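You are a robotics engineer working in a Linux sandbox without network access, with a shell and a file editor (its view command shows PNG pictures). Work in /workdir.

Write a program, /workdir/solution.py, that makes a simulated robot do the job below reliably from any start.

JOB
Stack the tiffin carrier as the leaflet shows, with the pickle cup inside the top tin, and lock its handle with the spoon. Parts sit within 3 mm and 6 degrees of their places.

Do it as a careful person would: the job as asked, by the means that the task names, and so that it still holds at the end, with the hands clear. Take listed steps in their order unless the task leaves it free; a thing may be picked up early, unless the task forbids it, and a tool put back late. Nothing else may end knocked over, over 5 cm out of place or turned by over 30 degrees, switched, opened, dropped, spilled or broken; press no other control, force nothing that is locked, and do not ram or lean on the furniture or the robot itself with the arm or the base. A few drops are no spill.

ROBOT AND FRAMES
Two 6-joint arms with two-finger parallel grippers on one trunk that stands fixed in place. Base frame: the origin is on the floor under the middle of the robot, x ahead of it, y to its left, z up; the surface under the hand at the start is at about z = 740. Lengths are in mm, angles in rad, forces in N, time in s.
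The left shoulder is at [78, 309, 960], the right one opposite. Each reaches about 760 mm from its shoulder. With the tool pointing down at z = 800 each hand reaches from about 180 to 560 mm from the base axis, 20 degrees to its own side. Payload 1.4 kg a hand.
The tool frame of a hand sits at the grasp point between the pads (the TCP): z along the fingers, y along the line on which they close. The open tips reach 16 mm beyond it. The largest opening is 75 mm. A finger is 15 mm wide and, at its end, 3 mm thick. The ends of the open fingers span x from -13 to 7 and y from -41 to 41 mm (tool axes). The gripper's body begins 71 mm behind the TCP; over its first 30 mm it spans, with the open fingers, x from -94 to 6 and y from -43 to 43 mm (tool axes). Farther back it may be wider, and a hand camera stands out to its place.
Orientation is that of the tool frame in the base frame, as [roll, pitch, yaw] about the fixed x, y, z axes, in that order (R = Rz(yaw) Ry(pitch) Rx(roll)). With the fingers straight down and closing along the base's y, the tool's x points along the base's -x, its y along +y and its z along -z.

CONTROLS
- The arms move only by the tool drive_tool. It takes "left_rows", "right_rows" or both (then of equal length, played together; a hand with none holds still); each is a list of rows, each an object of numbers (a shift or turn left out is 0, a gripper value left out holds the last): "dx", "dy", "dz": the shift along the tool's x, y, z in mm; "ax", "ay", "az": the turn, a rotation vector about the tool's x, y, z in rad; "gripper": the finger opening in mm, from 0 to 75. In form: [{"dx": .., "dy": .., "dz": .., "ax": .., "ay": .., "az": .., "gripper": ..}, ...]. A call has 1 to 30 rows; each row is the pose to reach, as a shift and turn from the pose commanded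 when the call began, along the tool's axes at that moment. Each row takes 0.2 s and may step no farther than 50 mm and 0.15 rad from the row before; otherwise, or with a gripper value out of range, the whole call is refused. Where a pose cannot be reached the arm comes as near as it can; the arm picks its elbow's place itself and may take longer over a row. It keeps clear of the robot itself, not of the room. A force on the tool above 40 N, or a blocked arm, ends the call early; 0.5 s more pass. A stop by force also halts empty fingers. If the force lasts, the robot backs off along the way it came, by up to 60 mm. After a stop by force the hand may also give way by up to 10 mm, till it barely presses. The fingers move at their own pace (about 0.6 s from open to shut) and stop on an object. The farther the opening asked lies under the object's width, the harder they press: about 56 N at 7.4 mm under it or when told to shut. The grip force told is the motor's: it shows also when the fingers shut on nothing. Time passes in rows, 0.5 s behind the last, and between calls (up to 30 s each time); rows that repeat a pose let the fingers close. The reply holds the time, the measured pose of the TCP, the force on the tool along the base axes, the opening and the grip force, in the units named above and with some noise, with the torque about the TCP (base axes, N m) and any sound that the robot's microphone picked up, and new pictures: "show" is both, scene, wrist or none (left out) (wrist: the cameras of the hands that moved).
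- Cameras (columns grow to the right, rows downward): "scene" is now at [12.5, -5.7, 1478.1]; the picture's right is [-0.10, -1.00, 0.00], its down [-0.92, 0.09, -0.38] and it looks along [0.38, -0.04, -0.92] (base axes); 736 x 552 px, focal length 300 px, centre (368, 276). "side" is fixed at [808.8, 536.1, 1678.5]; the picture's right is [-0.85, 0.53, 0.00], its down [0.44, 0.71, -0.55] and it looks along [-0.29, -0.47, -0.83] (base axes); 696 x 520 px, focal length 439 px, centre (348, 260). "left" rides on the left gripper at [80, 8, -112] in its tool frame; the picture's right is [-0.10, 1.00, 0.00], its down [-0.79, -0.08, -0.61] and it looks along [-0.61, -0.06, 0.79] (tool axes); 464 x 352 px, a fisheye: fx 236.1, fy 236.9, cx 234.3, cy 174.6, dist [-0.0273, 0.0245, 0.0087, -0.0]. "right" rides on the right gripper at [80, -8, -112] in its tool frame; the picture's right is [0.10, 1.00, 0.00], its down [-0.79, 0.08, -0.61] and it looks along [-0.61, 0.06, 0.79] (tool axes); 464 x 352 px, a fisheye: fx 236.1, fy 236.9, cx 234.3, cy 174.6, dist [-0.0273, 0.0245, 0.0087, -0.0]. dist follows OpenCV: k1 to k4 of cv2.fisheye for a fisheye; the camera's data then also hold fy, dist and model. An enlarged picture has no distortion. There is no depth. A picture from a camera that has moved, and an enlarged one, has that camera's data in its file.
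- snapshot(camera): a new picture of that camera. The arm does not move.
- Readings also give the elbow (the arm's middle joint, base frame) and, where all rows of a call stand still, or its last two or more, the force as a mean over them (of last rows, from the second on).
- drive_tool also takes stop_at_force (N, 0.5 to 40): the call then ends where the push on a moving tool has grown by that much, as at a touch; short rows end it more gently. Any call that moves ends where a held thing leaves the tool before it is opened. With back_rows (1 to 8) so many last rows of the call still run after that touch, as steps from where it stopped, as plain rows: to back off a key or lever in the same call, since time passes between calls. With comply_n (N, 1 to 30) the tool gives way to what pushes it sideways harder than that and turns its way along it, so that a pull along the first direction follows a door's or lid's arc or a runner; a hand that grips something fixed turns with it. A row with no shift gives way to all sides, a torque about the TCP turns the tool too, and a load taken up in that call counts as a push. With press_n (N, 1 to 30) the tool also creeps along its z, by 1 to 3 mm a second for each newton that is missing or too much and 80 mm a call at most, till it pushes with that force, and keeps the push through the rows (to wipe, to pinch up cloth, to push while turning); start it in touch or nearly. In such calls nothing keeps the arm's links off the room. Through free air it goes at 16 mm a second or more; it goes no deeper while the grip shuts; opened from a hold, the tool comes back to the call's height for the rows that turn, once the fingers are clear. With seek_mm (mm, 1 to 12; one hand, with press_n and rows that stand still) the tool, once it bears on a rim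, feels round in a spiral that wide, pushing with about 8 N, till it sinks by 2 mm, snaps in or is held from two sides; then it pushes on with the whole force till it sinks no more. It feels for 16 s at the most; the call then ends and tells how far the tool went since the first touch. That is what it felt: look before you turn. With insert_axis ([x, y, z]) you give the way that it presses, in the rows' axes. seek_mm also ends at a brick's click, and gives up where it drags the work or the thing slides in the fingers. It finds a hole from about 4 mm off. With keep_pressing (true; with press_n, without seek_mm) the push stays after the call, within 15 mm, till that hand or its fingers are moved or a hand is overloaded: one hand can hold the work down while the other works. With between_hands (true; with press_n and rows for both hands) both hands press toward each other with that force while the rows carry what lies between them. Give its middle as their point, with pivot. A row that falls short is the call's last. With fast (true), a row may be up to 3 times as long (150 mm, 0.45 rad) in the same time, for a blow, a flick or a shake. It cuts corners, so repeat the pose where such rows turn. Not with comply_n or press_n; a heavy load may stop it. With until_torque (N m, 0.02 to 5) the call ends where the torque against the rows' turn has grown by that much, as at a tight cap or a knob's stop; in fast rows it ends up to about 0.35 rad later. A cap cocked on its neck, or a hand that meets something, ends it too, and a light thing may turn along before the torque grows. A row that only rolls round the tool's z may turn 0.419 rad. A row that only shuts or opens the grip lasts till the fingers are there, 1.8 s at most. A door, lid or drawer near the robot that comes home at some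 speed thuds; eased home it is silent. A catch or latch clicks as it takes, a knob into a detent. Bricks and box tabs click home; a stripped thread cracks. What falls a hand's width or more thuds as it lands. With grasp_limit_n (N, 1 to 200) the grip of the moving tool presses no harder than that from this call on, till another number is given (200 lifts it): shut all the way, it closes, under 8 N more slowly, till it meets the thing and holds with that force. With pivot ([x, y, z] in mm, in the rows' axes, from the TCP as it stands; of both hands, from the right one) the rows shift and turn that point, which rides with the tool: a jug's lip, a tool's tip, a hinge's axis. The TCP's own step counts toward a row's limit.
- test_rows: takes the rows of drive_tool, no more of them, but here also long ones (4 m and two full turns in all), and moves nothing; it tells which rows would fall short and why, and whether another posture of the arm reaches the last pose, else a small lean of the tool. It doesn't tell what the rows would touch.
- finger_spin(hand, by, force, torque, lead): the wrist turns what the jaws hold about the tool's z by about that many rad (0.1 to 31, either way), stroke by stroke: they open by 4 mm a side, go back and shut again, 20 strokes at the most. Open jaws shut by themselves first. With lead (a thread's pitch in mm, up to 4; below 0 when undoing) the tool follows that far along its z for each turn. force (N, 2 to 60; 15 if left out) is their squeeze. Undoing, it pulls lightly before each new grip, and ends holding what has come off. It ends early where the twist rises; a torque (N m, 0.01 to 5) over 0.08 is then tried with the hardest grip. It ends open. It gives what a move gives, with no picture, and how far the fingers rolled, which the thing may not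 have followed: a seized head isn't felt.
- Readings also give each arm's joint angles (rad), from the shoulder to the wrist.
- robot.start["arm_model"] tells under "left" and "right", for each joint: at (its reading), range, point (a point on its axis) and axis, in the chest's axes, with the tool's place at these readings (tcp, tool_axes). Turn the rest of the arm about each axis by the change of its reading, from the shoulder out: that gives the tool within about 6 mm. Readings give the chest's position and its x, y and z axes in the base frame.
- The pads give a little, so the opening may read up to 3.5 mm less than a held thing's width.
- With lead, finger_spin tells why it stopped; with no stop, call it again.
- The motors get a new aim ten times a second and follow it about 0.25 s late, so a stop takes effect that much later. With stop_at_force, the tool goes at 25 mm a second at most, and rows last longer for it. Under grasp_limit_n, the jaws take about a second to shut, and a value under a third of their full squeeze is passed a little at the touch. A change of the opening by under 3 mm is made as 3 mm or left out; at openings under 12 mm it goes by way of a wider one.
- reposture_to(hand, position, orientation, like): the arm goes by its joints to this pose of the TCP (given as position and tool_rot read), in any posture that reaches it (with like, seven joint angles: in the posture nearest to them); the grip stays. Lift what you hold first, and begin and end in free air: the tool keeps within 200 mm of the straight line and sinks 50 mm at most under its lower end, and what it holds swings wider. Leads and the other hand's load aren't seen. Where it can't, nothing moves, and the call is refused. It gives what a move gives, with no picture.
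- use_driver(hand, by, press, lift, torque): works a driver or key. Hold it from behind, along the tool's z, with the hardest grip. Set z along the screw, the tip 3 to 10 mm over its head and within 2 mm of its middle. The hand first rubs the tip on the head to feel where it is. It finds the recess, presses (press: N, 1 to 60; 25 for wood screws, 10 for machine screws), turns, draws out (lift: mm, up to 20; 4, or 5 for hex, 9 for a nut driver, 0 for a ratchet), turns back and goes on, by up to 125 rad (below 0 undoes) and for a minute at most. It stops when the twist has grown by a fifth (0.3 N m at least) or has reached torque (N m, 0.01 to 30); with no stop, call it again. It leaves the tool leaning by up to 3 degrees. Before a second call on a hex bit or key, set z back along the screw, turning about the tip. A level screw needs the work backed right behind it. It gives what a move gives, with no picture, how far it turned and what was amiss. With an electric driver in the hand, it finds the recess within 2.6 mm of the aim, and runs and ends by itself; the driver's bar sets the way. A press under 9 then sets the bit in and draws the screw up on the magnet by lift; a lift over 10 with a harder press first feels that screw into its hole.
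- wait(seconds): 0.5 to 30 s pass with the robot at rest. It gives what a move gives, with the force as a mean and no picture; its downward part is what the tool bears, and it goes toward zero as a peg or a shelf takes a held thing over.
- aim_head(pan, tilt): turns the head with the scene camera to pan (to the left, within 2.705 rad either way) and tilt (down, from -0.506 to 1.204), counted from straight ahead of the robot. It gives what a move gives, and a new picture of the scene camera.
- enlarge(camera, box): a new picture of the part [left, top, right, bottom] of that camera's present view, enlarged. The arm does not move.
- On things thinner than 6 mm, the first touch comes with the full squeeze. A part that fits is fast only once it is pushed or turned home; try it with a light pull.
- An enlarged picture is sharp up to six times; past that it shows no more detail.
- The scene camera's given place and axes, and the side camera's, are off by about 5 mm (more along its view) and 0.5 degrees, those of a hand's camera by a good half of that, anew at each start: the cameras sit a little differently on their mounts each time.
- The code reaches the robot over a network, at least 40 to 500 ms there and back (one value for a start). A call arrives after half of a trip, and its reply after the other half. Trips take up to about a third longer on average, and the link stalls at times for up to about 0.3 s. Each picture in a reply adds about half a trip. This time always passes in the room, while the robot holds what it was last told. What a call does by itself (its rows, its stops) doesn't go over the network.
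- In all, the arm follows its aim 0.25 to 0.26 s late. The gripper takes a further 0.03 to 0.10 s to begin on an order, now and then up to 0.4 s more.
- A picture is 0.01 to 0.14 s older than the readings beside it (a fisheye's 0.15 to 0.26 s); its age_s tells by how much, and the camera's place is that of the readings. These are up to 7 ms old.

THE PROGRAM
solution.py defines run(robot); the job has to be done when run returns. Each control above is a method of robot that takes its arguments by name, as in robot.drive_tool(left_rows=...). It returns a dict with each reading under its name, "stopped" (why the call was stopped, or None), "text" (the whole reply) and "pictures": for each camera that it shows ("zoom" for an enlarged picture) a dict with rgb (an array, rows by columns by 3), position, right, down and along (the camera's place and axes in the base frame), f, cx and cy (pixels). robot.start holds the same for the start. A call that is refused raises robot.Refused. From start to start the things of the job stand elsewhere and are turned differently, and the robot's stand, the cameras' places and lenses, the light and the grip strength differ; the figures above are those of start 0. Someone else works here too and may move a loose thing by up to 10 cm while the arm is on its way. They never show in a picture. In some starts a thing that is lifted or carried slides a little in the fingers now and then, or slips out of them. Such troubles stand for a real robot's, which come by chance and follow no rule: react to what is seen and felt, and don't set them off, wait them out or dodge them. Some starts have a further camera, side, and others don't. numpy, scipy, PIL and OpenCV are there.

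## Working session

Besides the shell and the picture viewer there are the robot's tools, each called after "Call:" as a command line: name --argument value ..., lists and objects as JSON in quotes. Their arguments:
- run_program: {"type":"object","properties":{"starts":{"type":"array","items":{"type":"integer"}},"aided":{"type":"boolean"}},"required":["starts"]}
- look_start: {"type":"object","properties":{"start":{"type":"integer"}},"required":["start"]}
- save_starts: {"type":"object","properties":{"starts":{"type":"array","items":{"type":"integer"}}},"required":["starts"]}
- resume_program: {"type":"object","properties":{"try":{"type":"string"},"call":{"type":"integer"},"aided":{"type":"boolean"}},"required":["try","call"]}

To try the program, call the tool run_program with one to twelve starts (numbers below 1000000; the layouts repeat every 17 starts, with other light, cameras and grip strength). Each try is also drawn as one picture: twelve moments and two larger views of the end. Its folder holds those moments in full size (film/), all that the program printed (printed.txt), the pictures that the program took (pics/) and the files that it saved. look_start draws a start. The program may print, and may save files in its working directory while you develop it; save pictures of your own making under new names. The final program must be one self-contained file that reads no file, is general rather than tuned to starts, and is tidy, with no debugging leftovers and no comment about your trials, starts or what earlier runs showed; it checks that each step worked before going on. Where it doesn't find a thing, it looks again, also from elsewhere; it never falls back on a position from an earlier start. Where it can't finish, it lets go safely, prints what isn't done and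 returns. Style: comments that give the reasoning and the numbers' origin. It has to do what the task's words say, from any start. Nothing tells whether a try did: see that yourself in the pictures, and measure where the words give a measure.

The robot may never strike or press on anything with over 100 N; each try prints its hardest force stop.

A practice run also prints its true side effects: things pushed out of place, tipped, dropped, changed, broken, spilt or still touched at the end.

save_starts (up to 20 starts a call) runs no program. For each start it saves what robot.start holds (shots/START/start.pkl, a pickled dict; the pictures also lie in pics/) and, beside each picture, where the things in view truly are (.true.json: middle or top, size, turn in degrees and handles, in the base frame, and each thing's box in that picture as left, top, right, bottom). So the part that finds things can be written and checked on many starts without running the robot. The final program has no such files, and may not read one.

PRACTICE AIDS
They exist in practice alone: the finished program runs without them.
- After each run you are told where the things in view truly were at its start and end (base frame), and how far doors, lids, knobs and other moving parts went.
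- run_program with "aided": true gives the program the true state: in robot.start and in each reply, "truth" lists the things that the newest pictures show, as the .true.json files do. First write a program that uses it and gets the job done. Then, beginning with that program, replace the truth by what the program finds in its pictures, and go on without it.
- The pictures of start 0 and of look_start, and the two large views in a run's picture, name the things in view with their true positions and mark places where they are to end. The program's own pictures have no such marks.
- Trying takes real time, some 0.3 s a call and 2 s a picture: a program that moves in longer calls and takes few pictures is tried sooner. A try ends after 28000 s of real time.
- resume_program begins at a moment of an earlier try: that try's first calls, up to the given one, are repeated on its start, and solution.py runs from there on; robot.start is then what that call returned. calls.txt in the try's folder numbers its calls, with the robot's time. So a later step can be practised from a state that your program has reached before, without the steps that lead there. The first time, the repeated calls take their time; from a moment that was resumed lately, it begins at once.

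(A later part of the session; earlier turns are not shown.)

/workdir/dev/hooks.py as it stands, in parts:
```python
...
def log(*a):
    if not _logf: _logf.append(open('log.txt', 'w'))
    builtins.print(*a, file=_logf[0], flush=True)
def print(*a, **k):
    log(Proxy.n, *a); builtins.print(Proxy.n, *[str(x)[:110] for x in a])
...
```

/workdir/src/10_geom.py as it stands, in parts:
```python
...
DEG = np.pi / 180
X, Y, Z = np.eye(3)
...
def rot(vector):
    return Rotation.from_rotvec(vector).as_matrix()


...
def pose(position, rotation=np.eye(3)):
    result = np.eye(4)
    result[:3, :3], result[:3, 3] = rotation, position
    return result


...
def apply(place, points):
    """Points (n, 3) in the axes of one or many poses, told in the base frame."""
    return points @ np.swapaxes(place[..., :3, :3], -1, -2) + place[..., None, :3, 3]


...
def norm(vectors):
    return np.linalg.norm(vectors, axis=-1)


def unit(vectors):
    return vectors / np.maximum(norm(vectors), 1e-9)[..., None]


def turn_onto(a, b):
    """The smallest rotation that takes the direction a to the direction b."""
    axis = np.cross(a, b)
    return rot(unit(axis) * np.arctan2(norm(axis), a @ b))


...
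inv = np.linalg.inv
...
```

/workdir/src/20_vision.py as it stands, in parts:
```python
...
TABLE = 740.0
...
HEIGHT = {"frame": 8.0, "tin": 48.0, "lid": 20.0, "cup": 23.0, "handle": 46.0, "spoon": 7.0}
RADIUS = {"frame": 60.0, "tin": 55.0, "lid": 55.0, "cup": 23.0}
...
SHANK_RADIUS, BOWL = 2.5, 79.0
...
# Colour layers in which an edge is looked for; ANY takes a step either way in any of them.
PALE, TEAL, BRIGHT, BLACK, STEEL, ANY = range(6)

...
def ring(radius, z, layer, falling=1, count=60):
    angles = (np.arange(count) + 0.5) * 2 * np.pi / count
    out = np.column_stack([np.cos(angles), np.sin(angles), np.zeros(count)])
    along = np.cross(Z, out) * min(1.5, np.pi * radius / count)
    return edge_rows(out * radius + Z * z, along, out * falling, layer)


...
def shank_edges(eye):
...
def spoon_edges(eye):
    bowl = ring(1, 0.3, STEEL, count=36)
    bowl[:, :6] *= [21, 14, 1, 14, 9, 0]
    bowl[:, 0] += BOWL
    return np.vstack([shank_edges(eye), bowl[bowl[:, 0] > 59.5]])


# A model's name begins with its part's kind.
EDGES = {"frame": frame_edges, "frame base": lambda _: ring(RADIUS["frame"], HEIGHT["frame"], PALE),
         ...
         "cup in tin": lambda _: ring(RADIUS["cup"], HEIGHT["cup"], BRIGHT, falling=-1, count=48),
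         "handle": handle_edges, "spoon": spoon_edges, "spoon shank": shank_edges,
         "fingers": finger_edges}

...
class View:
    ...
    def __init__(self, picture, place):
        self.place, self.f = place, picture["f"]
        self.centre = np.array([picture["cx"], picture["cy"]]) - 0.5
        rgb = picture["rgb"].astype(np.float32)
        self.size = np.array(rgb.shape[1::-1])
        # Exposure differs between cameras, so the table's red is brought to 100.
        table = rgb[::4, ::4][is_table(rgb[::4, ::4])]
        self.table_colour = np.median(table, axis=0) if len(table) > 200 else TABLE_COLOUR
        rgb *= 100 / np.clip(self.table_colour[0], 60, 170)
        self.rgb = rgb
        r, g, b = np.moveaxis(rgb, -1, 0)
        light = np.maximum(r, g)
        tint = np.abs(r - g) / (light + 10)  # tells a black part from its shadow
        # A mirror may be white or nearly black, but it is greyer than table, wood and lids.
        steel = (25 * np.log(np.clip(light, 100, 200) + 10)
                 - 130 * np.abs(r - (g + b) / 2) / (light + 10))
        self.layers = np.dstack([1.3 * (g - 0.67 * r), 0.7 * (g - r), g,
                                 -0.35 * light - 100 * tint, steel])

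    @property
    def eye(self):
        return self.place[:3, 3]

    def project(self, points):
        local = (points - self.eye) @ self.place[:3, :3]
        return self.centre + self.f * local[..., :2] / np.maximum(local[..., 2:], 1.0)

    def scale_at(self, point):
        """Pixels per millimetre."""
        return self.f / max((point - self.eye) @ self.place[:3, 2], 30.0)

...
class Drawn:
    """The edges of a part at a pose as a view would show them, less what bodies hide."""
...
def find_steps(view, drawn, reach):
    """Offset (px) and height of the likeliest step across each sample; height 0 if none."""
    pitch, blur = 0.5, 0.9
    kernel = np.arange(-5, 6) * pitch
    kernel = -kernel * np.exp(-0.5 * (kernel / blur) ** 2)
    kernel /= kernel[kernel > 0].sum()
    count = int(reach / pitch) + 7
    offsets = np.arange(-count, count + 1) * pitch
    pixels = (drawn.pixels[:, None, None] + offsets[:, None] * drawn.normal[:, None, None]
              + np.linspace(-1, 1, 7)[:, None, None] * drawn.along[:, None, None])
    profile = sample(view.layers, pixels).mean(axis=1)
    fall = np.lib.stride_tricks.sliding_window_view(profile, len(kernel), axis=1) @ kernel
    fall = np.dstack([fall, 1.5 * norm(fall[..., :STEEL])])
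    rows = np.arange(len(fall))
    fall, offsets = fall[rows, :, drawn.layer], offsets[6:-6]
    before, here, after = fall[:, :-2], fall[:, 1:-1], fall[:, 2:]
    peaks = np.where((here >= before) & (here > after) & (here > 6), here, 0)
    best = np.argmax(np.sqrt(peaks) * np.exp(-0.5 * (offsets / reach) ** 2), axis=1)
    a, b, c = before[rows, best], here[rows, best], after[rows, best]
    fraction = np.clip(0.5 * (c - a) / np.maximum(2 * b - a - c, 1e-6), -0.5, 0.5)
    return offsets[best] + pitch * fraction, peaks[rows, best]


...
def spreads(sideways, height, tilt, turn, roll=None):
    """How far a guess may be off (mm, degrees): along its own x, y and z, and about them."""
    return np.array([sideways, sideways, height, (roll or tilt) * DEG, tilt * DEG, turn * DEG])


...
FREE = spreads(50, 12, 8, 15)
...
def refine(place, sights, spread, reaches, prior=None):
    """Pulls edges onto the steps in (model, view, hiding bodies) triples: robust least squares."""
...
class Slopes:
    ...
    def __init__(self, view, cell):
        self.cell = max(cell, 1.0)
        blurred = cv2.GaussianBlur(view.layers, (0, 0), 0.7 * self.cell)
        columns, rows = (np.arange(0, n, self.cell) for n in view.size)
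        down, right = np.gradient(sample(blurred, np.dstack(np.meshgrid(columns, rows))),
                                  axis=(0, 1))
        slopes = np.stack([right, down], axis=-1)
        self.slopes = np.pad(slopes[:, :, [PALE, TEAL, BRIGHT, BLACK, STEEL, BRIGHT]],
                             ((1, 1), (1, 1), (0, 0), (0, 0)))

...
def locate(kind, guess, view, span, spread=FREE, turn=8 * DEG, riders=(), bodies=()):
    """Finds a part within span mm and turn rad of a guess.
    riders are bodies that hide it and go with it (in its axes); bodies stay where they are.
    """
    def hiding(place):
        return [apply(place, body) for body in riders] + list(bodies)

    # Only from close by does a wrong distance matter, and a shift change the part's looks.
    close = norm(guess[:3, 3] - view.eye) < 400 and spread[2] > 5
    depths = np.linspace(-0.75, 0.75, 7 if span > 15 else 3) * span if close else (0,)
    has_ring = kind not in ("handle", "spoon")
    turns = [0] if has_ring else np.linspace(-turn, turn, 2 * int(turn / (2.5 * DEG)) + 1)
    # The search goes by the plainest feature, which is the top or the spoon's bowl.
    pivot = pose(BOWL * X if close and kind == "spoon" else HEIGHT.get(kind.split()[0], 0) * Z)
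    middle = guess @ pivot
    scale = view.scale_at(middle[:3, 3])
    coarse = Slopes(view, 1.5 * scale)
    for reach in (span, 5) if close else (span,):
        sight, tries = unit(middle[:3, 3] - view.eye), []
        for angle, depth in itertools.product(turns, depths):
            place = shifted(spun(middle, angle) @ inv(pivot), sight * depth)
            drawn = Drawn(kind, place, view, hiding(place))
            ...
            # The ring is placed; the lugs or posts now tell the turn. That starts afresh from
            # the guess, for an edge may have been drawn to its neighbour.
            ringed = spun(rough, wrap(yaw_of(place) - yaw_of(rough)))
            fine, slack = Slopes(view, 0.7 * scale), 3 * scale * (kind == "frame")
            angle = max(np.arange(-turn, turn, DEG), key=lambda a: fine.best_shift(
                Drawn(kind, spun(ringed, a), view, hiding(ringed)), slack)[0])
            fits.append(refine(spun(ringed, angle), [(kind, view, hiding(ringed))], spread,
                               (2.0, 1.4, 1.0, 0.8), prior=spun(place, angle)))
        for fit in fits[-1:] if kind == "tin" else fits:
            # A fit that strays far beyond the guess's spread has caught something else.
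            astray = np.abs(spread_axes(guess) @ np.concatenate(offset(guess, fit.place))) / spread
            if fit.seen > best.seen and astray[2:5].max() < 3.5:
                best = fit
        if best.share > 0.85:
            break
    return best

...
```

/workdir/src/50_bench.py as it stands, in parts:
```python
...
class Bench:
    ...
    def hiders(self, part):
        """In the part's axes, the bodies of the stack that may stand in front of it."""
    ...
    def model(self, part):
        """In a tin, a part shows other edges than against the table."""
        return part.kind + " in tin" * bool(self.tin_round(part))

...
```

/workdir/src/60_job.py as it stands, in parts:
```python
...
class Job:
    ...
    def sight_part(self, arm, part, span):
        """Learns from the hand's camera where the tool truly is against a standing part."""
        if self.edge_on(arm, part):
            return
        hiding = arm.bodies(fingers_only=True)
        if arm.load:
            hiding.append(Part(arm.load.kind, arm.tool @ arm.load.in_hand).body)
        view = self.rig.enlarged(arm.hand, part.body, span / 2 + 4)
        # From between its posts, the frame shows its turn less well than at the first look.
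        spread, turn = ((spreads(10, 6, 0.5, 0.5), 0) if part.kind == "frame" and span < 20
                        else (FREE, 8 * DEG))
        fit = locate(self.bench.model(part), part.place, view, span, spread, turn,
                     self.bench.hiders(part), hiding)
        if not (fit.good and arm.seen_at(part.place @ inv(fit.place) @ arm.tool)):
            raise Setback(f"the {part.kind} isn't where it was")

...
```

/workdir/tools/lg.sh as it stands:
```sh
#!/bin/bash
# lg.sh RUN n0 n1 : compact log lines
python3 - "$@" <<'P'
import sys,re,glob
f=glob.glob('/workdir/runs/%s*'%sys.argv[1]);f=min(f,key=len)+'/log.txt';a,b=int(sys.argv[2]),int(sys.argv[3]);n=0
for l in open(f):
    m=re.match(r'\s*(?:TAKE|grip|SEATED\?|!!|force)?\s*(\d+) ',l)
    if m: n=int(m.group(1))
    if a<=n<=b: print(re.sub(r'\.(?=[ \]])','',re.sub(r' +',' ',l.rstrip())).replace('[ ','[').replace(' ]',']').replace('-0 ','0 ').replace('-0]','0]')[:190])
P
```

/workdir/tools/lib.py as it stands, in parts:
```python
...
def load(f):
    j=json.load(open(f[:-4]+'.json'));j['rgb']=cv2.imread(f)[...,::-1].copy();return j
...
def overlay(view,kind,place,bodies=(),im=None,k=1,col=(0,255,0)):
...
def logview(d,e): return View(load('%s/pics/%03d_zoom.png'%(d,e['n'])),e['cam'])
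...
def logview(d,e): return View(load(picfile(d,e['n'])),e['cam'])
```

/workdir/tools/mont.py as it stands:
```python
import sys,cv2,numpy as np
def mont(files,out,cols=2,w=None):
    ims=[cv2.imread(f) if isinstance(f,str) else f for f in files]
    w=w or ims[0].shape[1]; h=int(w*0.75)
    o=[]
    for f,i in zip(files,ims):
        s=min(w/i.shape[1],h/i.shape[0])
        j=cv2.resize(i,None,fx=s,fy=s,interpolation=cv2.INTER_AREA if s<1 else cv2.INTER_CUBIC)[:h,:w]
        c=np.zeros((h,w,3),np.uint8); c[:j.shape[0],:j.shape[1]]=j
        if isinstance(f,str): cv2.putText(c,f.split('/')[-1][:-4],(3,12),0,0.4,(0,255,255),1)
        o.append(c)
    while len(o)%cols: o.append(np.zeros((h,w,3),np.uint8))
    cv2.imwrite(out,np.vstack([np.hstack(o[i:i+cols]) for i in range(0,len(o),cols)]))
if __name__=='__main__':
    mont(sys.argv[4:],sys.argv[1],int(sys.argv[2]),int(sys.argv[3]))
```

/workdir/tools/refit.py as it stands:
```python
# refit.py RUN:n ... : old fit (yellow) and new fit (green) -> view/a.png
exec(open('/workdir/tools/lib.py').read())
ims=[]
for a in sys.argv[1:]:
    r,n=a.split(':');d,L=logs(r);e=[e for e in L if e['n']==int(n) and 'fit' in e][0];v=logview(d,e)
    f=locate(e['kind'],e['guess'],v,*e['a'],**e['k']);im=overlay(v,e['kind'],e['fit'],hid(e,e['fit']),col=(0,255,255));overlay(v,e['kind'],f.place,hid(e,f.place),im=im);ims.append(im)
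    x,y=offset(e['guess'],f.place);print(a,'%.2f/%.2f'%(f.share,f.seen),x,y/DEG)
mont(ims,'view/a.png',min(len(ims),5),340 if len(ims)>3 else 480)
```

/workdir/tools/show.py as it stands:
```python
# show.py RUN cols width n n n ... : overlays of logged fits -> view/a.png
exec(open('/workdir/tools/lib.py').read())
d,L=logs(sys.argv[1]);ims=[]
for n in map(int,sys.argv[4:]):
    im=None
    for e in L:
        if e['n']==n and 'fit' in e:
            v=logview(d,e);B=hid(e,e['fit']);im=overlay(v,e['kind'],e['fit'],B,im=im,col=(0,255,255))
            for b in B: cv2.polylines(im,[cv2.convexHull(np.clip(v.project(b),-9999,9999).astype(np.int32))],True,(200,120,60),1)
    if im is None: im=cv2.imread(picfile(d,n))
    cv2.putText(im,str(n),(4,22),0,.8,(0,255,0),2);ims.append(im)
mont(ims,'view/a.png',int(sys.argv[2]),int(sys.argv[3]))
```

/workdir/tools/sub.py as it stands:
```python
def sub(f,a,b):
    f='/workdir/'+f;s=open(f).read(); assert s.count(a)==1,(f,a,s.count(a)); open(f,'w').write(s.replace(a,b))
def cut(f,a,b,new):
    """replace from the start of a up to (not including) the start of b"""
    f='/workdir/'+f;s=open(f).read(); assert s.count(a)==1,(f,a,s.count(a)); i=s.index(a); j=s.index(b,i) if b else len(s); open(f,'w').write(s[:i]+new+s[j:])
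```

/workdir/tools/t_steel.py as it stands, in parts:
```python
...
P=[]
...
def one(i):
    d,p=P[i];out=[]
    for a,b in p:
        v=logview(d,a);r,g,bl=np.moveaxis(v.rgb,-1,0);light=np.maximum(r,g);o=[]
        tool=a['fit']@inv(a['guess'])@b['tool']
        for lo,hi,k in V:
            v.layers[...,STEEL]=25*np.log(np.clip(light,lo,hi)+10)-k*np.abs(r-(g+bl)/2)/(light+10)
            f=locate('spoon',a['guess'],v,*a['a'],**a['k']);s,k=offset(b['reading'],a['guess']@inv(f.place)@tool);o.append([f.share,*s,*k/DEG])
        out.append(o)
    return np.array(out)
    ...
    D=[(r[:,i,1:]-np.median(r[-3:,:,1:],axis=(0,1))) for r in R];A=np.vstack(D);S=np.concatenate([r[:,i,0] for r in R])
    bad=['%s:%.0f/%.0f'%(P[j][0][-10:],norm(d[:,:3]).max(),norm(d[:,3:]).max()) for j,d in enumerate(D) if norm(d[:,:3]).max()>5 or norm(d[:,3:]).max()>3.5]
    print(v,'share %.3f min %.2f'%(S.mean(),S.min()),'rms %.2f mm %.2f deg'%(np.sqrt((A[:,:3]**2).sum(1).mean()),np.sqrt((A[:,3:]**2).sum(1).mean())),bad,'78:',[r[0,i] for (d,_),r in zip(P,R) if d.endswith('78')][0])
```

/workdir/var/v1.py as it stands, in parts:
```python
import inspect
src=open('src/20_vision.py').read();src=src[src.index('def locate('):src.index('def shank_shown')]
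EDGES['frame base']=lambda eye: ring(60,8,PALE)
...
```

```bash
cd /workdir; python3 - <<'E'
exec(open('tools/sub.py').read())
cut('src/20_vision.py','        # A mirror may be white','    @property\n    def eye','''        # A mirror may be white or nearly black, but it is greyer than table, wood and lids.
        # Against the handle only its brightness shows, and that in turn hides its dark parts;
        # so steel has two layers, and a step in either counts.
        grey = -130 * np.abs(r - (g + b) / 2) / (light + 10)
        steel = [grey + 25 * np.log(np.clip(light, least, 200) + 10) for least in (0, 100)]
        self.layers = np.dstack([1.3 * (g - 0.67 * r), 0.7 * (g - r), g,
                                 -0.35 * light - 100 * tint, *steel])

''')
sub('src/20_vision.py','''    fall = np.dstack([fall, 1.5 * norm(fall[..., :STEEL])])
''','''    plain, steel = fall[..., :STEEL], fall[..., STEEL:]
    fall = np.dstack([plain, steel.max(axis=-1), 1.5 * norm(plain)])
''')
E
sed -i 's/v.layers\[...,STEEL\]=/v.layers[...,STEEL+1]=/' tools/t_steel.py;  python3 tools/regress.py '04[01]*' spoon sight_part,sight_load,examine,watch | cut -c1-150; python3 tools/t_steel.py 100,200,130 110,110,130 110,110,180
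```

```text
90 differ
040_start53 570 watch spoon 0.96->0.64 d[ 0.1  0.  -0.1] r[-0.  0. -0.]
040_start53 561 watch spoon 0.93->0.71 d[ 0.  0. -0.] r[-0.   0.  -0.1]
040_start44 556 watch spoon 0.98->0.77 d[-0.   0.  -0.1] r[-0.   0.  -0.1]
040_start53 567 watch spoon 0.86->0.68 d[0.  0.1 0. ] r[-0.3  0.  -0.2]
040_start44 563 watch spoon 1.00->0.83 d[ 0.4  9.7 -0. ] r[ 0.3 -0.   0.3]
040_start39 859 watch spoon 0.91->0.74 d[ 0.1 -0.  -0.1] r[0.3 0.  0.2]
041_start79 662 watch spoon 0.95->0.80 d[ 0.2 -0.  -0.2] r[ 0.4 -0.1  0.3]
040_start44 551 watch spoon 0.84->0.69 d[-0.  0. -0.] r[-0.  0. -0.]
040_start57 769 watch spoon 0.92->0.77 d[-0.1  0.   0.1] r[-0.3  0.  -0.2]
040_start44 560 watch spoon 0.98->0.84 d[-0. -0. -0.] r[ 0.3 -0.   0.1]
041_start79 650 watch spoon 0.98->0.84 d[-0.1 -0.   0. ] r[-0.   0.  -0.1]
040_start57 819 watch spoon 0.85->0.72 d[ 0.1 -0.  -0.1] r[ 0.3 -0.   0.2]
041_start72 1003 sight_part spoon 0.85->1.00 d[-0.  -0.2  0. ] r[-0.1  0.  -0. ]
040_start66 731 watch spoon 0.65->0.80 d[ 0.   0.1 -0. ] r[-0.3  0.  -0.2]
040_start66 686 watch spoon 0.62->0.78 d[ 0.  0. -0.] r[ 0. -0.  0.]
040_start48 625 watch spoon 0.66->0.81 d[ 0.1 -0.  -0.2] r[ 0.3 -0.   0.2]
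040_start66 760 watch spoon 0.61->0.77 d[-0.1  0.1  0.1] r[-0.3  0.  -0.2]
040_start66 615 watch spoon 0.59->0.76 d[ 0.2  0.  -0.3] r[-0.1  0.  -0.1]
040_start66 607 watch spoon 0.65->0.82 d[ 0.  0. -0.] r[ 0. -0.  0.]
040_start66 691 watch spoon 0.61->0.80 d[ 0.  0. -0.] r[0. 0. 0.]
('examine', 'spoon') 65 mean 0.809 0.813 min 0.62 0.62
('sight_part', 'spoon') 380 mean 0.863 0.875 min 0.40 0.40
('sight_load', 'spoon') 98 mean 0.844 0.854 min 0.51 0.52
('watch', 'spoon') 350 mean 0.850 0.842 min 0.59 0.61
(100.0, 200.0, 130.0) share 0.830 min 0.70 rms 2.17 mm 1.58 deg ['39_start35:5/7', '39_start49:9/7', '40_start44:11/7', '40_start63:10/4'] 78: [ 0.7 -3.4  5.6  0.   2.3 -2.3  0.4]
(110.0, 110.0, 130.0) share 0.833 min 0.71 rms 2.20 mm 1.53 deg ['39_start35:5/7', '39_start49:10/7', '40_start44:11/7', '40_start63:9/4'] 78: [ 0.8 -3.2  5.7 -0.   2.2 -2.1  0.4]
(110.0, 110.0, 180.0) share 0.856 min 0.71 rms 2.50 mm 1.79 deg ['39_start35:6/10', '39_start49:10/7', '40_start44:10/6', '40_start63:10/5', '41_start69:10/6'] 78: [ 0.8 -3.3  5.7 -0.   2.2 -2.2  0.4]
```

```bash
cd /workdir; cp bak/src_run041/20_vision.py src/20_vision.py; python3 - <<'E'
s=open('tools/t_steel.py').read()
s=s.replace("v.layers[...,STEEL+1]=","v.layers[...,STEEL]=").replace("for lo,hi,k in V:","for lo,hi,k,rs,ts in V:").replace("*a['a'],**a['k']","a['a'][0],spreads(50,12,ts,15,roll=rs),a['a'][2],**a['k']")
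s=s.replace("bad=['%s:%.0f/%.0f'%(P[j][0][-10:],norm(d[:,:3]).max(),norm(d[:,3:]).max())","bad=['%s#%d:%s'%(P[j][0][-2:],np.argmax(norm(d)),np.rint(d[np.argmax(norm(d))]).astype(int))")
open('tools/t_steel.py','w').write(s)
E
python3 tools/t_steel.py 0,999,130,8,8 0,999,130,1,8 100,200,130,1,8 100,200,130,0.4,8 100,200,130,0.4,3 100,200,130,0.1,3
```

```text
(0.0, 999.0, 130.0, 8.0, 8.0) share 0.822 min 0.67 rms 4.78 mm 2.12 deg ['35#1:[-3  2 -3  6  0 -4]', '49#1:[ 3 -4  8  5 -1 -4]', '44#1:[  0   5 -11   2   7  -2]', '63#2:[-4  3 -7  3  2 -2]', '66#0:[ -7  11 -44   5  13   0]', '78#0:[ 9  0  3 -3  6  0]'] 78: [ 0.7  8.6  5.9  2.1 -1.6  6.5  0.4]
(0.0, 999.0, 130.0, 1.0, 8.0) share 0.814 min 0.55 rms 2.90 mm 2.12 deg ['35#2:[-3  0 -5  9  0 -7]', '49#1:[ 3 -4  9  5 -2 -4]', '44#1:[ 0  3 -8  2  5 -2]', '45#0:[ 3  0 -1  1  4  0]', '66#0:[-4 -2 -7 -2  0  0]', '69#0:[ -4   3 -10   6   3  -4]', '78#0:[-4  1 -9  2  1 -1]', '79#0:[ 4  3 -3 -2  4  0]'] 78: [ 0.7 -4.6  7.7 -9.1  4.   1.1 -1.1]
(100.0, 200.0, 130.0, 1.0, 8.0) share 0.826 min 0.59 rms 1.96 mm 1.36 deg ['44#2:[ 6 -1  4 -2  6 -1]', '45#0:[ 3  0 -1  1  4  0]', '69#0:[ 4 -2  0  3  4 -2]', '76#0:[-2  3  4 -1 -1  2]', '79#0:[ 4  2 -2 -1  4  0]'] 78: [ 0.7 -0.8  6.2 -0.4  1.6  0.   0.3]
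(100.0, 200.0, 130.0, 0.4, 8.0) share 0.822 min 0.57 rms 2.66 mm 1.78 deg ['35#0:[-2 -1 -7  6  3 -5]', '43#0:[ 5 -2  3 -1  2  0]', '46#0:[ 4 -2  1  2  3 -1]', '49#2:[ 2 -2  5  4 -1 -3]', '44#2:[ 6 -1  4 -2  6 -1]', '45#0:[4 0 4 0 5 0]', '63#0:[ -2   2 -10   4   3  -3]', '64#0:[ 0  1 -4  1  3  0]', '69#0:[ 5 -2  2  0  5  0]', '76#0:[-2  3  5 -1 -1  2]', '79#0:[ 4  2 -2 -1  5  0]'] 78: [ 0.7 -0.7  6.3 -0.6  1.6  0.2  0.3]
(100.0, 200.0, 130.0, 0.4, 3.0) share 0.822 min 0.58 rms 2.57 mm 1.70 deg ['35#0:[ 4 -4  2  3  3 -3]', '43#0:[ 5 -2  3 -1  2  0]', '46#0:[ 0  2 -6  3  3 -2]', '49#2:[ 2 -2  5  4 -1 -3]', '44#2:[ 6 -1  4 -1  6 -1]', '45#0:[ 4  0 -2  2  4  0]', '63#0:[-2  2 -9  4  3 -2]', '69#0:[ 5 -2  2  0  5  0]', '76#0:[-2  1  5  0 -1  1]', '79#0:[ 4  2 -2 -1  5  0]'] 78: [ 0.7 -0.6  6.3 -0.6  1.6  0.2  0.3]
(100.0, 200.0, 130.0, 0.1, 3.0) share 0.822 min 0.58 rms 2.80 mm 1.83 deg ['35#0:[ 4 -5  2  3  3 -3]', '43#0:[ 5 -2  4 -1  2  1]', '46#0:[-1  3 -7  3  3 -2]', '49#1:[ 3 -4  8  5 -2 -4]', '44#2:[ 6 -1  4 -1  6 -1]', '45#0:[ 4  0 -2  2  4  0]', '63#0:[ -3   2 -11   4   3  -3]', '64#0:[ 1  1 -4  1  3  0]', '69#0:[ 5 -2  2  0  4  0]', '76#0:[-2  2  5 -1 -1  1]', '79#0:[ 4  2 -2 -1  5  0]'] 78: [ 0.7 -0.6  6.3 -0.6  1.5  0.3  0.3]
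```

```bash
cd /workdir; for r in 039_start35 039_start49 040_start44 040_start63; do grep -A9 "TAKE.*spoon" runs/$r/log.txt | head -9 | grep sight_part | awk -v r=$r '{printf "%s:%s ", r, $1}'; echo; done > /tmp/l.txt; cat /tmp/l.txt; python3 tools/refit.py $(awk 'NR<4{print $2} NR==4{print $3}' /tmp/l.txt); python3 - <<'E'
import re
s=open('/workdir/tools/refit.py').read()
s=s.replace("mont(ims,'view/a.png',min(len(ims),5),340 if len(ims)>3 else 480)","h=400 if len(ims)>3 else 520\ncv2.imwrite('view/a.png',np.hstack([cv2.resize(i,(h*i.shape[1]//i.shape[0],h),interpolation=cv2.INTER_AREA) for i in ims]))")
open('/workdir/tools/refit.py','w').write(s)
E
python3 tools/refit.py $(awk 'NR<4{print $2} NR==4{print $3}' /tmp/l.txt) >/dev/null
```

```text
039_start35:460 039_start35:464 039_start35:466 039_start35:470 039_start35:473 
039_start49:435 039_start49:440 039_start49:443 039_start49:448 039_start49:452 039_start49:455 
040_start44:467 040_start44:470 040_start44:472 040_start44:474 040_start44:476 040_start44:478 
040_start63:397 040_start63:403 040_start63:408 040_start63:411 040_start63:413 040_start63:418 040_start63:420 
039_start35:464 0.74/0.74 [ 1.5 -5.2  2.3] [-6.4 -0.3  4.6]
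039_start49:440 0.74/0.74 [-3.9 -1.9 -2. ] [-0.7 -0.1  0.5]
040_start44:470 0.70/0.67 [ 1.5  0.5 -1.4] [ 0.2 -2.8 -0.2]
040_start63:408 0.81/0.81 [ 4.1 -4.5  5.9] [-2.8 -2.3  1.8]
```

View /workdir/view/a.png

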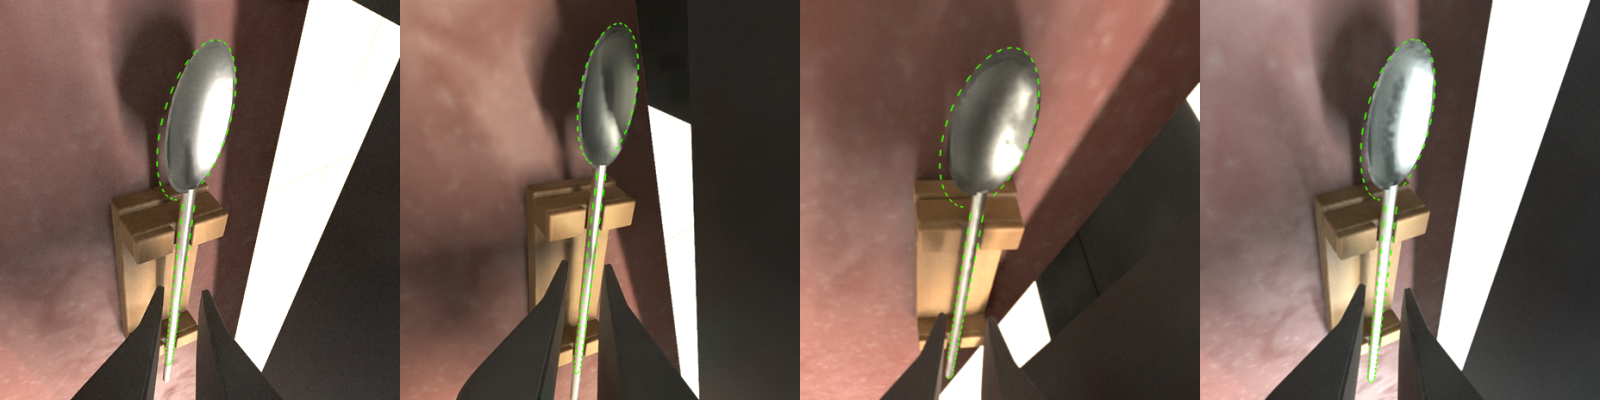

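```bash
cd /workdir; python3 - <<'E'
exec(open('tools/sub.py').read())
V='src/20_vision.py'
sub(V,'PALE, TEAL, BRIGHT, BLACK, STEEL, ANY = range(6)','PALE, TEAL, BRIGHT, BLACK, STEEL, GREY, ANY = range(7)')
cut(V,'        # A mirror may be white','    @property\n    def eye','''        # A mirror may be white or nearly black, but it is greyer than table, wood and lids.
        # STEEL also counts its brightness, to tell it from the handle; GREY hardly does.
        grey = -130 * np.abs(r - (g + b) / 2) / (light + 10)
        self.layers = np.dstack([1.3 * (g - 0.67 * r), 0.7 * (g - r), g, -0.35 * light - 100 * tint,
                                 grey + 25 * np.log(light + 10),
                                 grey + 25 * np.log(np.clip(light, 100, 200) + 10)])

''')
sub(V,'[PALE, TEAL, BRIGHT, BLACK, STEEL, BRIGHT]','[PALE, TEAL, BRIGHT, BLACK, STEEL, GREY, BRIGHT]')
sub(V,'''# A model's name begins''','''BOWL_SHAPE = dict(x=79, z=0, a=21, b=14, c=3, tip=100)


def lying_spoon_edges(eye):
    """From the side, the bowl's depth adds to its outline, which is then an ellipsoid's."""
    p = BOWL_SHAPE
    middle, half = np.array([p['x'], 0, p['z']]), np.array([p['a'], p['b'], p['c']])
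    sight = (eye - middle) / half  # where the ellipsoid is a unit ball
    bowl = ring(np.sqrt(1 - norm(sight) ** -2), 1 / norm(sight), GREY, count=36)
    bowl[:, :9] = (bowl[:, :9].reshape(-1, 3) @ turn_onto(Z, unit(sight)).T * half).reshape(-1, 9)
    bowl[:, :3] += middle
    bowl[:, 3:6] *= 0.65
    shank = shank_edges(eye)
    shank[:, 9] = GREY
    shank[shank[:, 0] < -94, 0] += 100 - p['tip']
    return np.vstack([bowl[bowl[:, 0] > 59.5], shank, shank[:2], shank[:2]])  # the tip tells pitch


# A model's name begins''')
sub(V,'''"spoon shank": shank_edges,
         "fingers"''','''"spoon shank": shank_edges,
         "spoon on table": lying_spoon_edges, "fingers"''')
E
cat > tools/t_lying.py <<'E'
import os;os.environ['OMP_NUM_THREADS']=os.environ['OPENBLAS_NUM_THREADS']='1'
exec(open('/workdir/tools/lib.py').read())
M='spoon on table';C=[]
for d in sorted(glob.glob('runs/039*')+glob.glob('runs/04[01]*')):
    L=pickle.load(open(d+'/log.pkl','rb'));p=[]
    for a,b in zip(L,L[1:]):
        if a['who']=='sight_part' and a['kind']=='spoon' and b['who']=='seen' and a['guess'][2,3]<800: p.append(a)
        elif p and a['who']!='seen': break
    for a in p[-1:]:
        v=logview(d,a);B=a['k']['bodies'];P=a['fit'];bowl=P@pose(BOWL*X);h=unit(np.cross(bowl[:3,3]-v.eye,P[:3,0]))
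        F=[refine(pose(bowl[:3,3],rot(h*t*DEG)@P[:3,:3])@pose(-BOWL*X),[(M,v,B)],FREE,(3.5,2.5,1.6,1,.8)) for t in range(-8,9,2)]
        f=max(F,key=lambda f:f.seen);C.append((f.place,v,B))
def score():
    s=[]
    for P,v,B in C:
        fit=refine(P,[(M,v,B)],FREE,(1.6,1.0,.8));d=Drawn(M,fit.place,v,B);sc=v.scale_at(d.points.mean(0))
        o,h=find_steps(v,d,1.2*sc);s.append(np.mean((h>0)/(1+(o/sc/.3)**2)))
    return np.mean(s)
best=score();print(best)
for st in (1,.5,.25):
    for rep in range(3):
        for k in 'zbc':
            for sg in (1,-1):
                BOWL_SHAPE[k]+=sg*st;s=score() if BOWL_SHAPE['c']>0 else 0
                if s>best: best=s;break
                BOWL_SHAPE[k]-=sg*st
    print(best,BOWL_SHAPE)
ims=[overlay(v,M,refine(P,[(M,v,B)],FREE,(1.6,1.0,.8)).place,B)[:,130:360] for P,v,B in C[::2][:14]]
cv2.imwrite('view/a.png',np.vstack([np.hstack(ims[:7]),np.hstack(ims[7:])]))
E
time python3 tools/t_lying.py
```

```text
0.7226729197357747
0.7592065664721164 {'x': 79, 'z': 1, 'a': 21, 'b': 14, 'c': 1, 'tip': 100}
0.7632559187519589 {'x': 79, 'z': 1.5, 'a': 21, 'b': 14.0, 'c': 0.5, 'tip': 100}
0.764401027602413 {'x': 79, 'z': 1.25, 'a': 21, 'b': 14.0, 'c': 1.0, 'tip': 100}
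real	0m18.961s
user	0m18.612s
sys	0m0.324s
```

View /workdir/view/a.png

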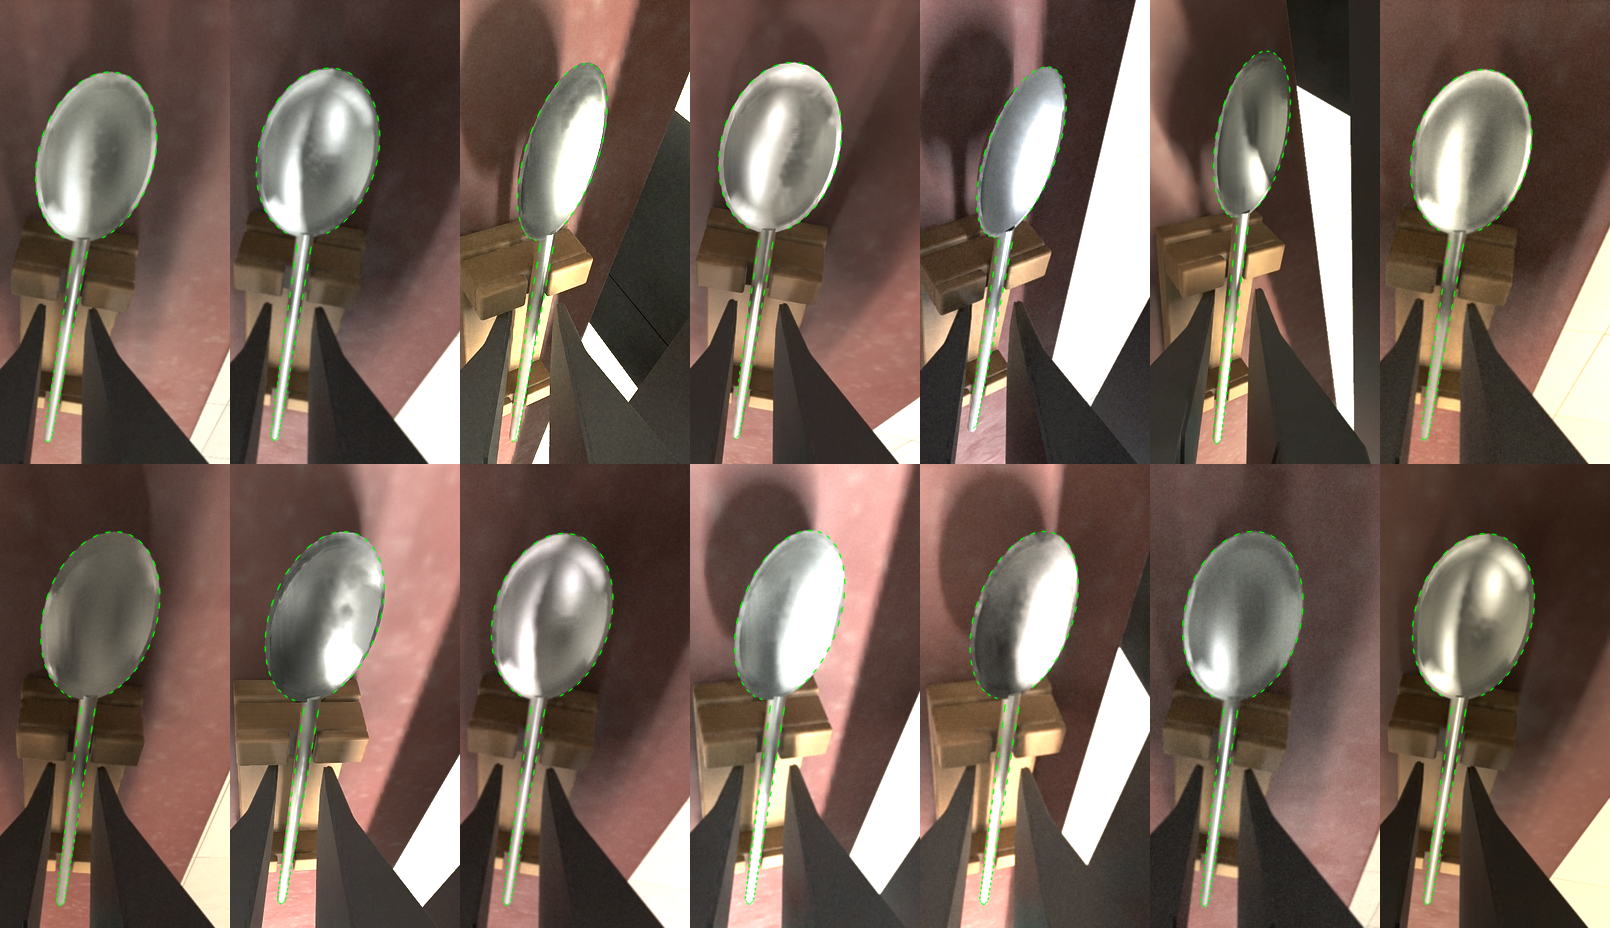

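```bash
cd /workdir; python3 - <<'E'
exec(open('tools/sub.py').read())
V='src/20_vision.py'
cut(V,'BOWL_SHAPE = dict',"# A model's name begins",'''def lying_spoon_edges(eye):
    """From close by, the top of the bowl's rim shows. Only the tip tells the pitch, so it weighs more."""
    edges = spoon_edges(eye)
    edges[edges[:, 0] > 59.5, 2] = 1.2
    edges[:, 9] = GREY
    return np.vstack([edges, edges[:2], edges[:2]])


''')
sub(V,'''    has_ring = kind not in ("handle", "spoon")
''','''    part = kind.split()[0]
    has_ring = part in RADIUS
''')
sub(V,'''pose(BOWL * X if close and kind == "spoon" else HEIGHT.get(kind.split()[0], 0) * Z)''','''pose(BOWL * X if close and part == "spoon" else HEIGHT.get(part, 0) * Z)''')
sub(V,'''        for fit in fits[-1:] if kind == "tin" else fits:''','''        if kind == "spoon on table":  # with the bowl placed, the shank is tipped till its end fits
            bowl = rough @ pivot
            hinge = unit(np.cross(X, (view.eye - bowl[:3, 3]) @ bowl[:3, :3]))
            fits += [refine(bowl @ pose(0 * X, rot(angle * DEG * hinge)) @ inv(pivot),
                            [(kind, view, hiding(rough))], spread, (2.5, 1.6, 1.0, 0.8), place)
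                     for angle in (-9, -6, -3, 3, 6, 9)]
        for fit in fits[-1:] if kind == "tin" else fits:''')
sub(V,'''    has_ring = part in RADIUS
''','''    has_ring = part not in ("handle", "spoon")
''')
sub('src/60_job.py','''        fit = locate(self.bench.model(part), part.place, view, span, spread, turn,
                     self.bench.hiders(part), hiding)
''','''        lying = part.kind == "spoon" and part.place[2, 3] < TABLE + 100
        fit = locate("spoon on table" if lying else self.bench.model(part), part.place, view, span,
                     spread, turn, self.bench.hiders(part), hiding)
''')
s=open('tools/t_steel.py').read()
s=s.replace("v.layers[...,STEEL]=","v.layers[...,GREY]=").replace("f=locate('spoon',","f=locate('spoon on table',")
open('tools/t_steel.py','w').write(s)
E
python3 tools/t_steel.py 100,200,130,8,8 100,200,130,2,8 100,160,130,8,8 110,110,150,8,8
```

```text
(100.0, 200.0, 130.0, 8.0, 8.0) share 0.891 min 0.75 rms 1.07 mm 0.44 deg [] 78: [ 0.8 -1.4  6.2  0.5  1.4 -0.4  0.2]
(100.0, 200.0, 130.0, 2.0, 8.0) share 0.887 min 0.59 rms 4.18 mm 1.50 deg ['44#2:[ 1  3 -7  0  6 -1]', '66#0:[ 10  -9  44  -6 -13   0]'] 78: [ 0.8 -1.6  8.1 -5.3  2.2  2.1 -0.5]
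(100.0, 160.0, 130.0, 8.0, 8.0) share 0.907 min 0.73 rms 1.17 mm 0.48 deg ['78#0:[ 0  2 -6  1  3 -1]'] 78: [ 0.8 -1.9  9.3 -8.4  2.7  3.4 -0.9]
(110.0, 110.0, 150.0, 8.0, 8.0) share 0.929 min 0.75 rms 1.11 mm 0.47 deg [] 78: [ 0.9 -3.3  5.9  0.5  1.9 -2.1  0.3]
```

```bash
cd /workdir; python3 - <<'E'
exec(open('tools/sub.py').read())
V='src/20_vision.py'
cut(V,'        # STEEL also counts','    @property\n    def eye','''        # STEEL also counts its brightness, to tell it from the handle and the fingers.
        tinge = np.abs(r - (g + b) / 2) / (light + 10)
        self.layers = np.dstack([1.3 * (g - 0.67 * r), 0.7 * (g - r), g, -0.35 * light - 100 * tint,
                                 25 * np.log(light + 10) - 130 * tinge, -150 * tinge])

''')
E
tools/lg.sh 041_start72 125 260 | grep -E "examine|SEATED|->|TAKE|Trying|force|!!" | cut -c1-170 | head -40; python3 tools/show.py 041_start72 3 560 146 156 242
```

```text
 grip 151 22 -> 22.4 shift [7.8 14.9 -10.7] skew [2.7 7.2 1] sag [-0.8 -6 -8.5 0 -5 0.9] F [-0.5 0.5 2.2]
 155 examine frame 0.91/0.72 [352.1 -0.3 739.9] t0.1 y-88 d[0.3 0 -0.1] r[0 0 0.2] F[2 2 1] T 348 -3 740 y-88 t0
 156 examine tin 0.70/0.70 [355.2 0.1 738.1] t2.8 y-88 d[3.1 0.4 -6.8] r[2.1 1.7 -0.2] F[2 2 1] T 349 -3 745 y92 t0
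SEATED? 156 0 tin [3.1 0.4 -6.8] [2.1 1.7 -0.2]
 -> False
TAKE 156 t=268 tin left [355.2 0.1 738.1] -> [352.1 -0.3 744.9] lean 40 cost 3.1 [1.4 -1]
 grip 172 0 -> 3.0 shift [10.9 13.3 -16.9] skew [6.2 4.4 3.6] sag [-0.1 2 -3.8 -2.1 -0.6 2.9] F [-0.6 0.9 -0.4]
189 Trying again: the tin doesn't line up with its place
 grip 197 22 -> 21.6 shift [10.9 13.3 -16.9] skew [6.2 4.4 3.6] sag [-2.1 -0.7 -9.6 2.4 -18 3.7] F [-1.7 2.3 2.1]
 201 examine frame 0.94/0.74 [345.6 4 740] t0.1 y-97 d[-8 0.7 0.1] r[0 0 -7.7] F[0 2 -1] T 341 2 740 y-97 t0
 202 examine tin 0.67/0.67 [358.6 2.9 742.9] t2.8 y-88 d[13 -1.1 -2.1] r[1.2 -2.6 9.7] F[0 2 -1] T 351 -1 748 y92 t5
SEATED? 202 0 tin [13 -1.1 -2.1] [1.2 -2.6 9.7]
 -> False
TAKE 202 t=362 tin right [358.6 2.9 742.9] -> [345.6 4 745] lean 30 cost 3.0 [1.6 1]
 grip 215 0 -> 2.6 shift [9.9 -7.1 -13.3] skew [-1.1 2.6 -0.8] sag [0 -5 -0.4 -1.6 0.8 0.3] F [-0.3 0.5 -1.3]
 grip 237 22 -> 21.6 shift [6.5 -6.7 -6.3] skew [-4.1 0.9 -1.4] sag [0.4 -8.8 -1.3 -5 6.1 -1.4] F [-0.8 -1.6 0.5]
 241 examine frame 0.91/0.71 [345.4 2.7 740] t0.1 y-98 d[0 0 0] r[0 0 0] F[1 -1 1] T 341 0 740 y-98 t0
 242 examine tin 0.72/0.72 [348.9 4.2 737] t2.7 y-98 d[3.5 1.4 -8] r[2.1 1.6 0] F[1 -1 1] T 342 1 745 y83 t0
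 243 examine tin 0.49/0.49 [335 2.8 761.2] t5.5 y-99 d[-10.4 0 -5.9] r[-3.6 4.1 -1.7] F[1 -1 1] T 342 1 745 y83 t0
 245 examine tin 0.15/0.15 [732.8 -580.4 740] t0.0 y84 d[21.8 8.6 0] r[0 0 84] F[1 -1 1] T 464 -195 740 y39 t0
 246 examine tin 0.12/0.12 [361.6 -735.1 740] t0.0 y25 d[25.6 -17.1 0] r[0 0 24.9] F[1 -1 1] T 464 -195 740 y39 t0
TAKE 246 t=436 tin right [467.7 -192.6 740] -> [345.4 2.7 745] lean 20 cost 1.7 [1.4 1]
 grip 259 0 -> 2.4 shift [1.1 1.2 -2.5] skew [-2.5 2.6 -0.6] sag [-0.1 -3.7 -1.4 -1.2 3.5 -0.6] F [-1.9 0 -0.1]
```

View /workdir/view/a.png

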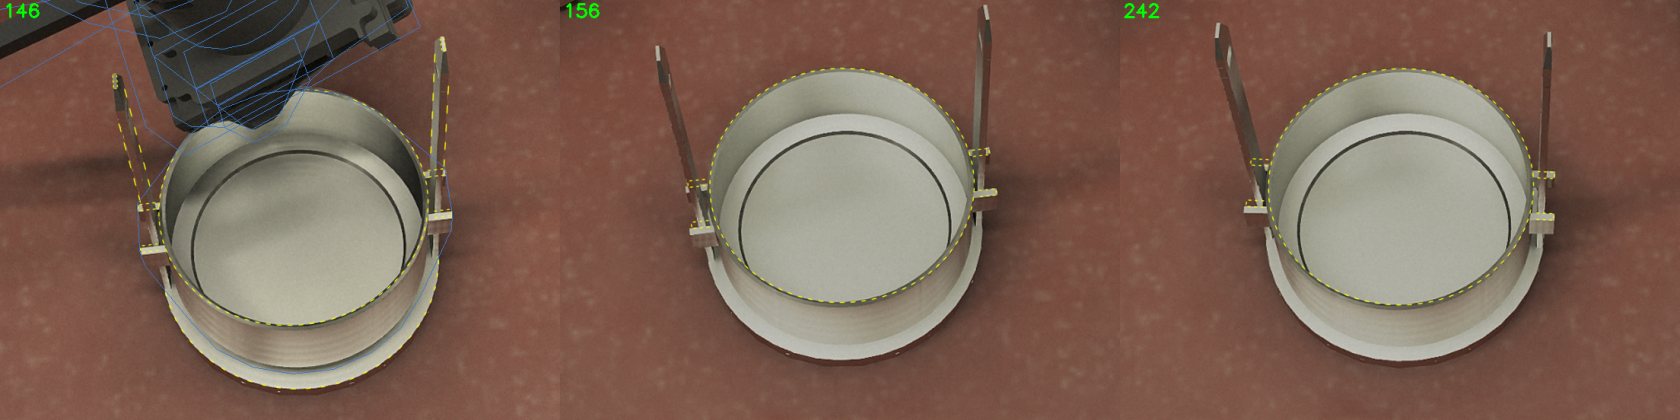

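```bash
cd /workdir; sed -i "s/^    o=np.array(o);g=/    if not o: return 'none'\n    o=np.array(o);g=/" tools/t_tin.py; python3 tools/t_tin.py
```

```text
head 4 far none | side 53: min 46.00 sd 0.00 fall 45.25 rise 47.00 contrast 30..40
head 6 far none | side 53: min 45.50 sd 0.00 fall 44.50 rise 46.25 contrast 28..40
head 8 far none | side 53: min 44.75 sd 0.38 fall 44.00 rise 45.50 contrast 23..35
wrist 4 far 10: min 42.50 sd 2.25 fall 47.75 rise 44.12 contrast 5..18 | side 10: min 46.00 sd 0.38 fall 45.25 rise 46.75 contrast 12..33
wrist 6 far 11: min 49.75 sd 0.00 fall 44.50 rise 41.25 contrast 6..9 | side 10: min 45.00 sd 0.38 fall 44.12 rise 45.75 contrast 8..30
wrist 8 far 11: min 49.75 sd 0.00 fall 42.50 rise 43.25 contrast 10..17 | side 11: min 44.00 sd 0.75 fall 43.25 rise 44.75 contrast 6..33
```

```bash
cd /workdir; sed -i "s/t=toward(np.c_\[p,p\],eye);/t=unit(p[:,:2])@unit(eye[:2]);/; s/for z in(4,6,8)/for z in(3,4,5,6,7)/; s/(-.5,.1)/(-.25,.25)/; s/,('wrist',W)):/,):/" tools/t_tin.py; python3 tools/t_tin.py
```

```text
head 3 far 53: min 46.75 sd 1.50 fall 46.50 rise 48.50 contrast 2..5 | side 30: min 46.00 sd 0.00 fall 45.25 rise 46.75 contrast 57..66
head 4 far 53: min 46.00 sd 1.88 fall 45.75 rise 47.75 contrast 2..7 | side 31: min 45.75 sd 0.00 fall 45.25 rise 46.50 contrast 58..67
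head 5 far 53: min 46.00 sd 1.12 fall 45.75 rise 47.00 contrast 2..9 | side 36: min 45.75 sd 0.00 fall 45.00 rise 46.25 contrast 52..62
head 6 far 53: min 45.25 sd 1.12 fall 49.25 rise 46.25 contrast 2..9 | side 39: min 45.50 sd 0.00 fall 44.75 rise 46.25 contrast 49..62
head 7 far 53: min 44.25 sd 1.50 fall 49.00 rise 45.50 contrast 3..14 | side 41: min 45.25 sd 0.00 fall 44.50 rise 46.00 contrast 49..61
```

```bash
cd /workdir; cat > tools/t_tin2.py <<'E'
exec(open('/workdir/tools/lib.py').read())
A=[]
for d in sorted(glob.glob('runs/039*')+glob.glob('runs/04[01]*')):
    L=pickle.load(open(d+'/log.pkl','rb'))
    A+=[(d,e) for e in L if e['who']=='examine' and e['kind']=='tin' and min(abs(e['guess'][2,3]-z) for z in (745,791.4,837.8))<1.5]
A.sort(key=lambda a:a[1]['share']);print(len(A),np.array([e['share']*100 for d,e in A]).astype(int)[::4])
if __name__=='__main__':
    ims=[]
    for d,e in A[:6]+A[6::9]:
        v=logview(d,e);c=v.project(apply(e['guess'],Z[None]*40))[0].astype(int);r=int(72*v.scale_at(e['guess'][:3,3]))
        im=np.clip(v.rgb[...,::-1]*1.2,0,255).astype(np.uint8);ims.append(cv2.resize(im[max(c[1]-r,0):c[1]+r,c[0]-r:c[0]+r],(260,260),interpolation=cv2.INTER_AREA))
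    cv2.imwrite('view/a.png',np.vstack([np.hstack(ims[i:i+6]) for i in (0,6,12)]))
E
python3 tools/t_tin2.py
```

```text
228 [ 5  8 10 11 16 19 21 25 33 35 36 38 39 39 39 42 43 43 44 45 46 47 49 51 58 67 70 70 71 72 73 85 85 86 87 87 88 88 88 89 89 89 89 89 90 90 90 90 90 91 91 91 91 91 92 92 93]
```

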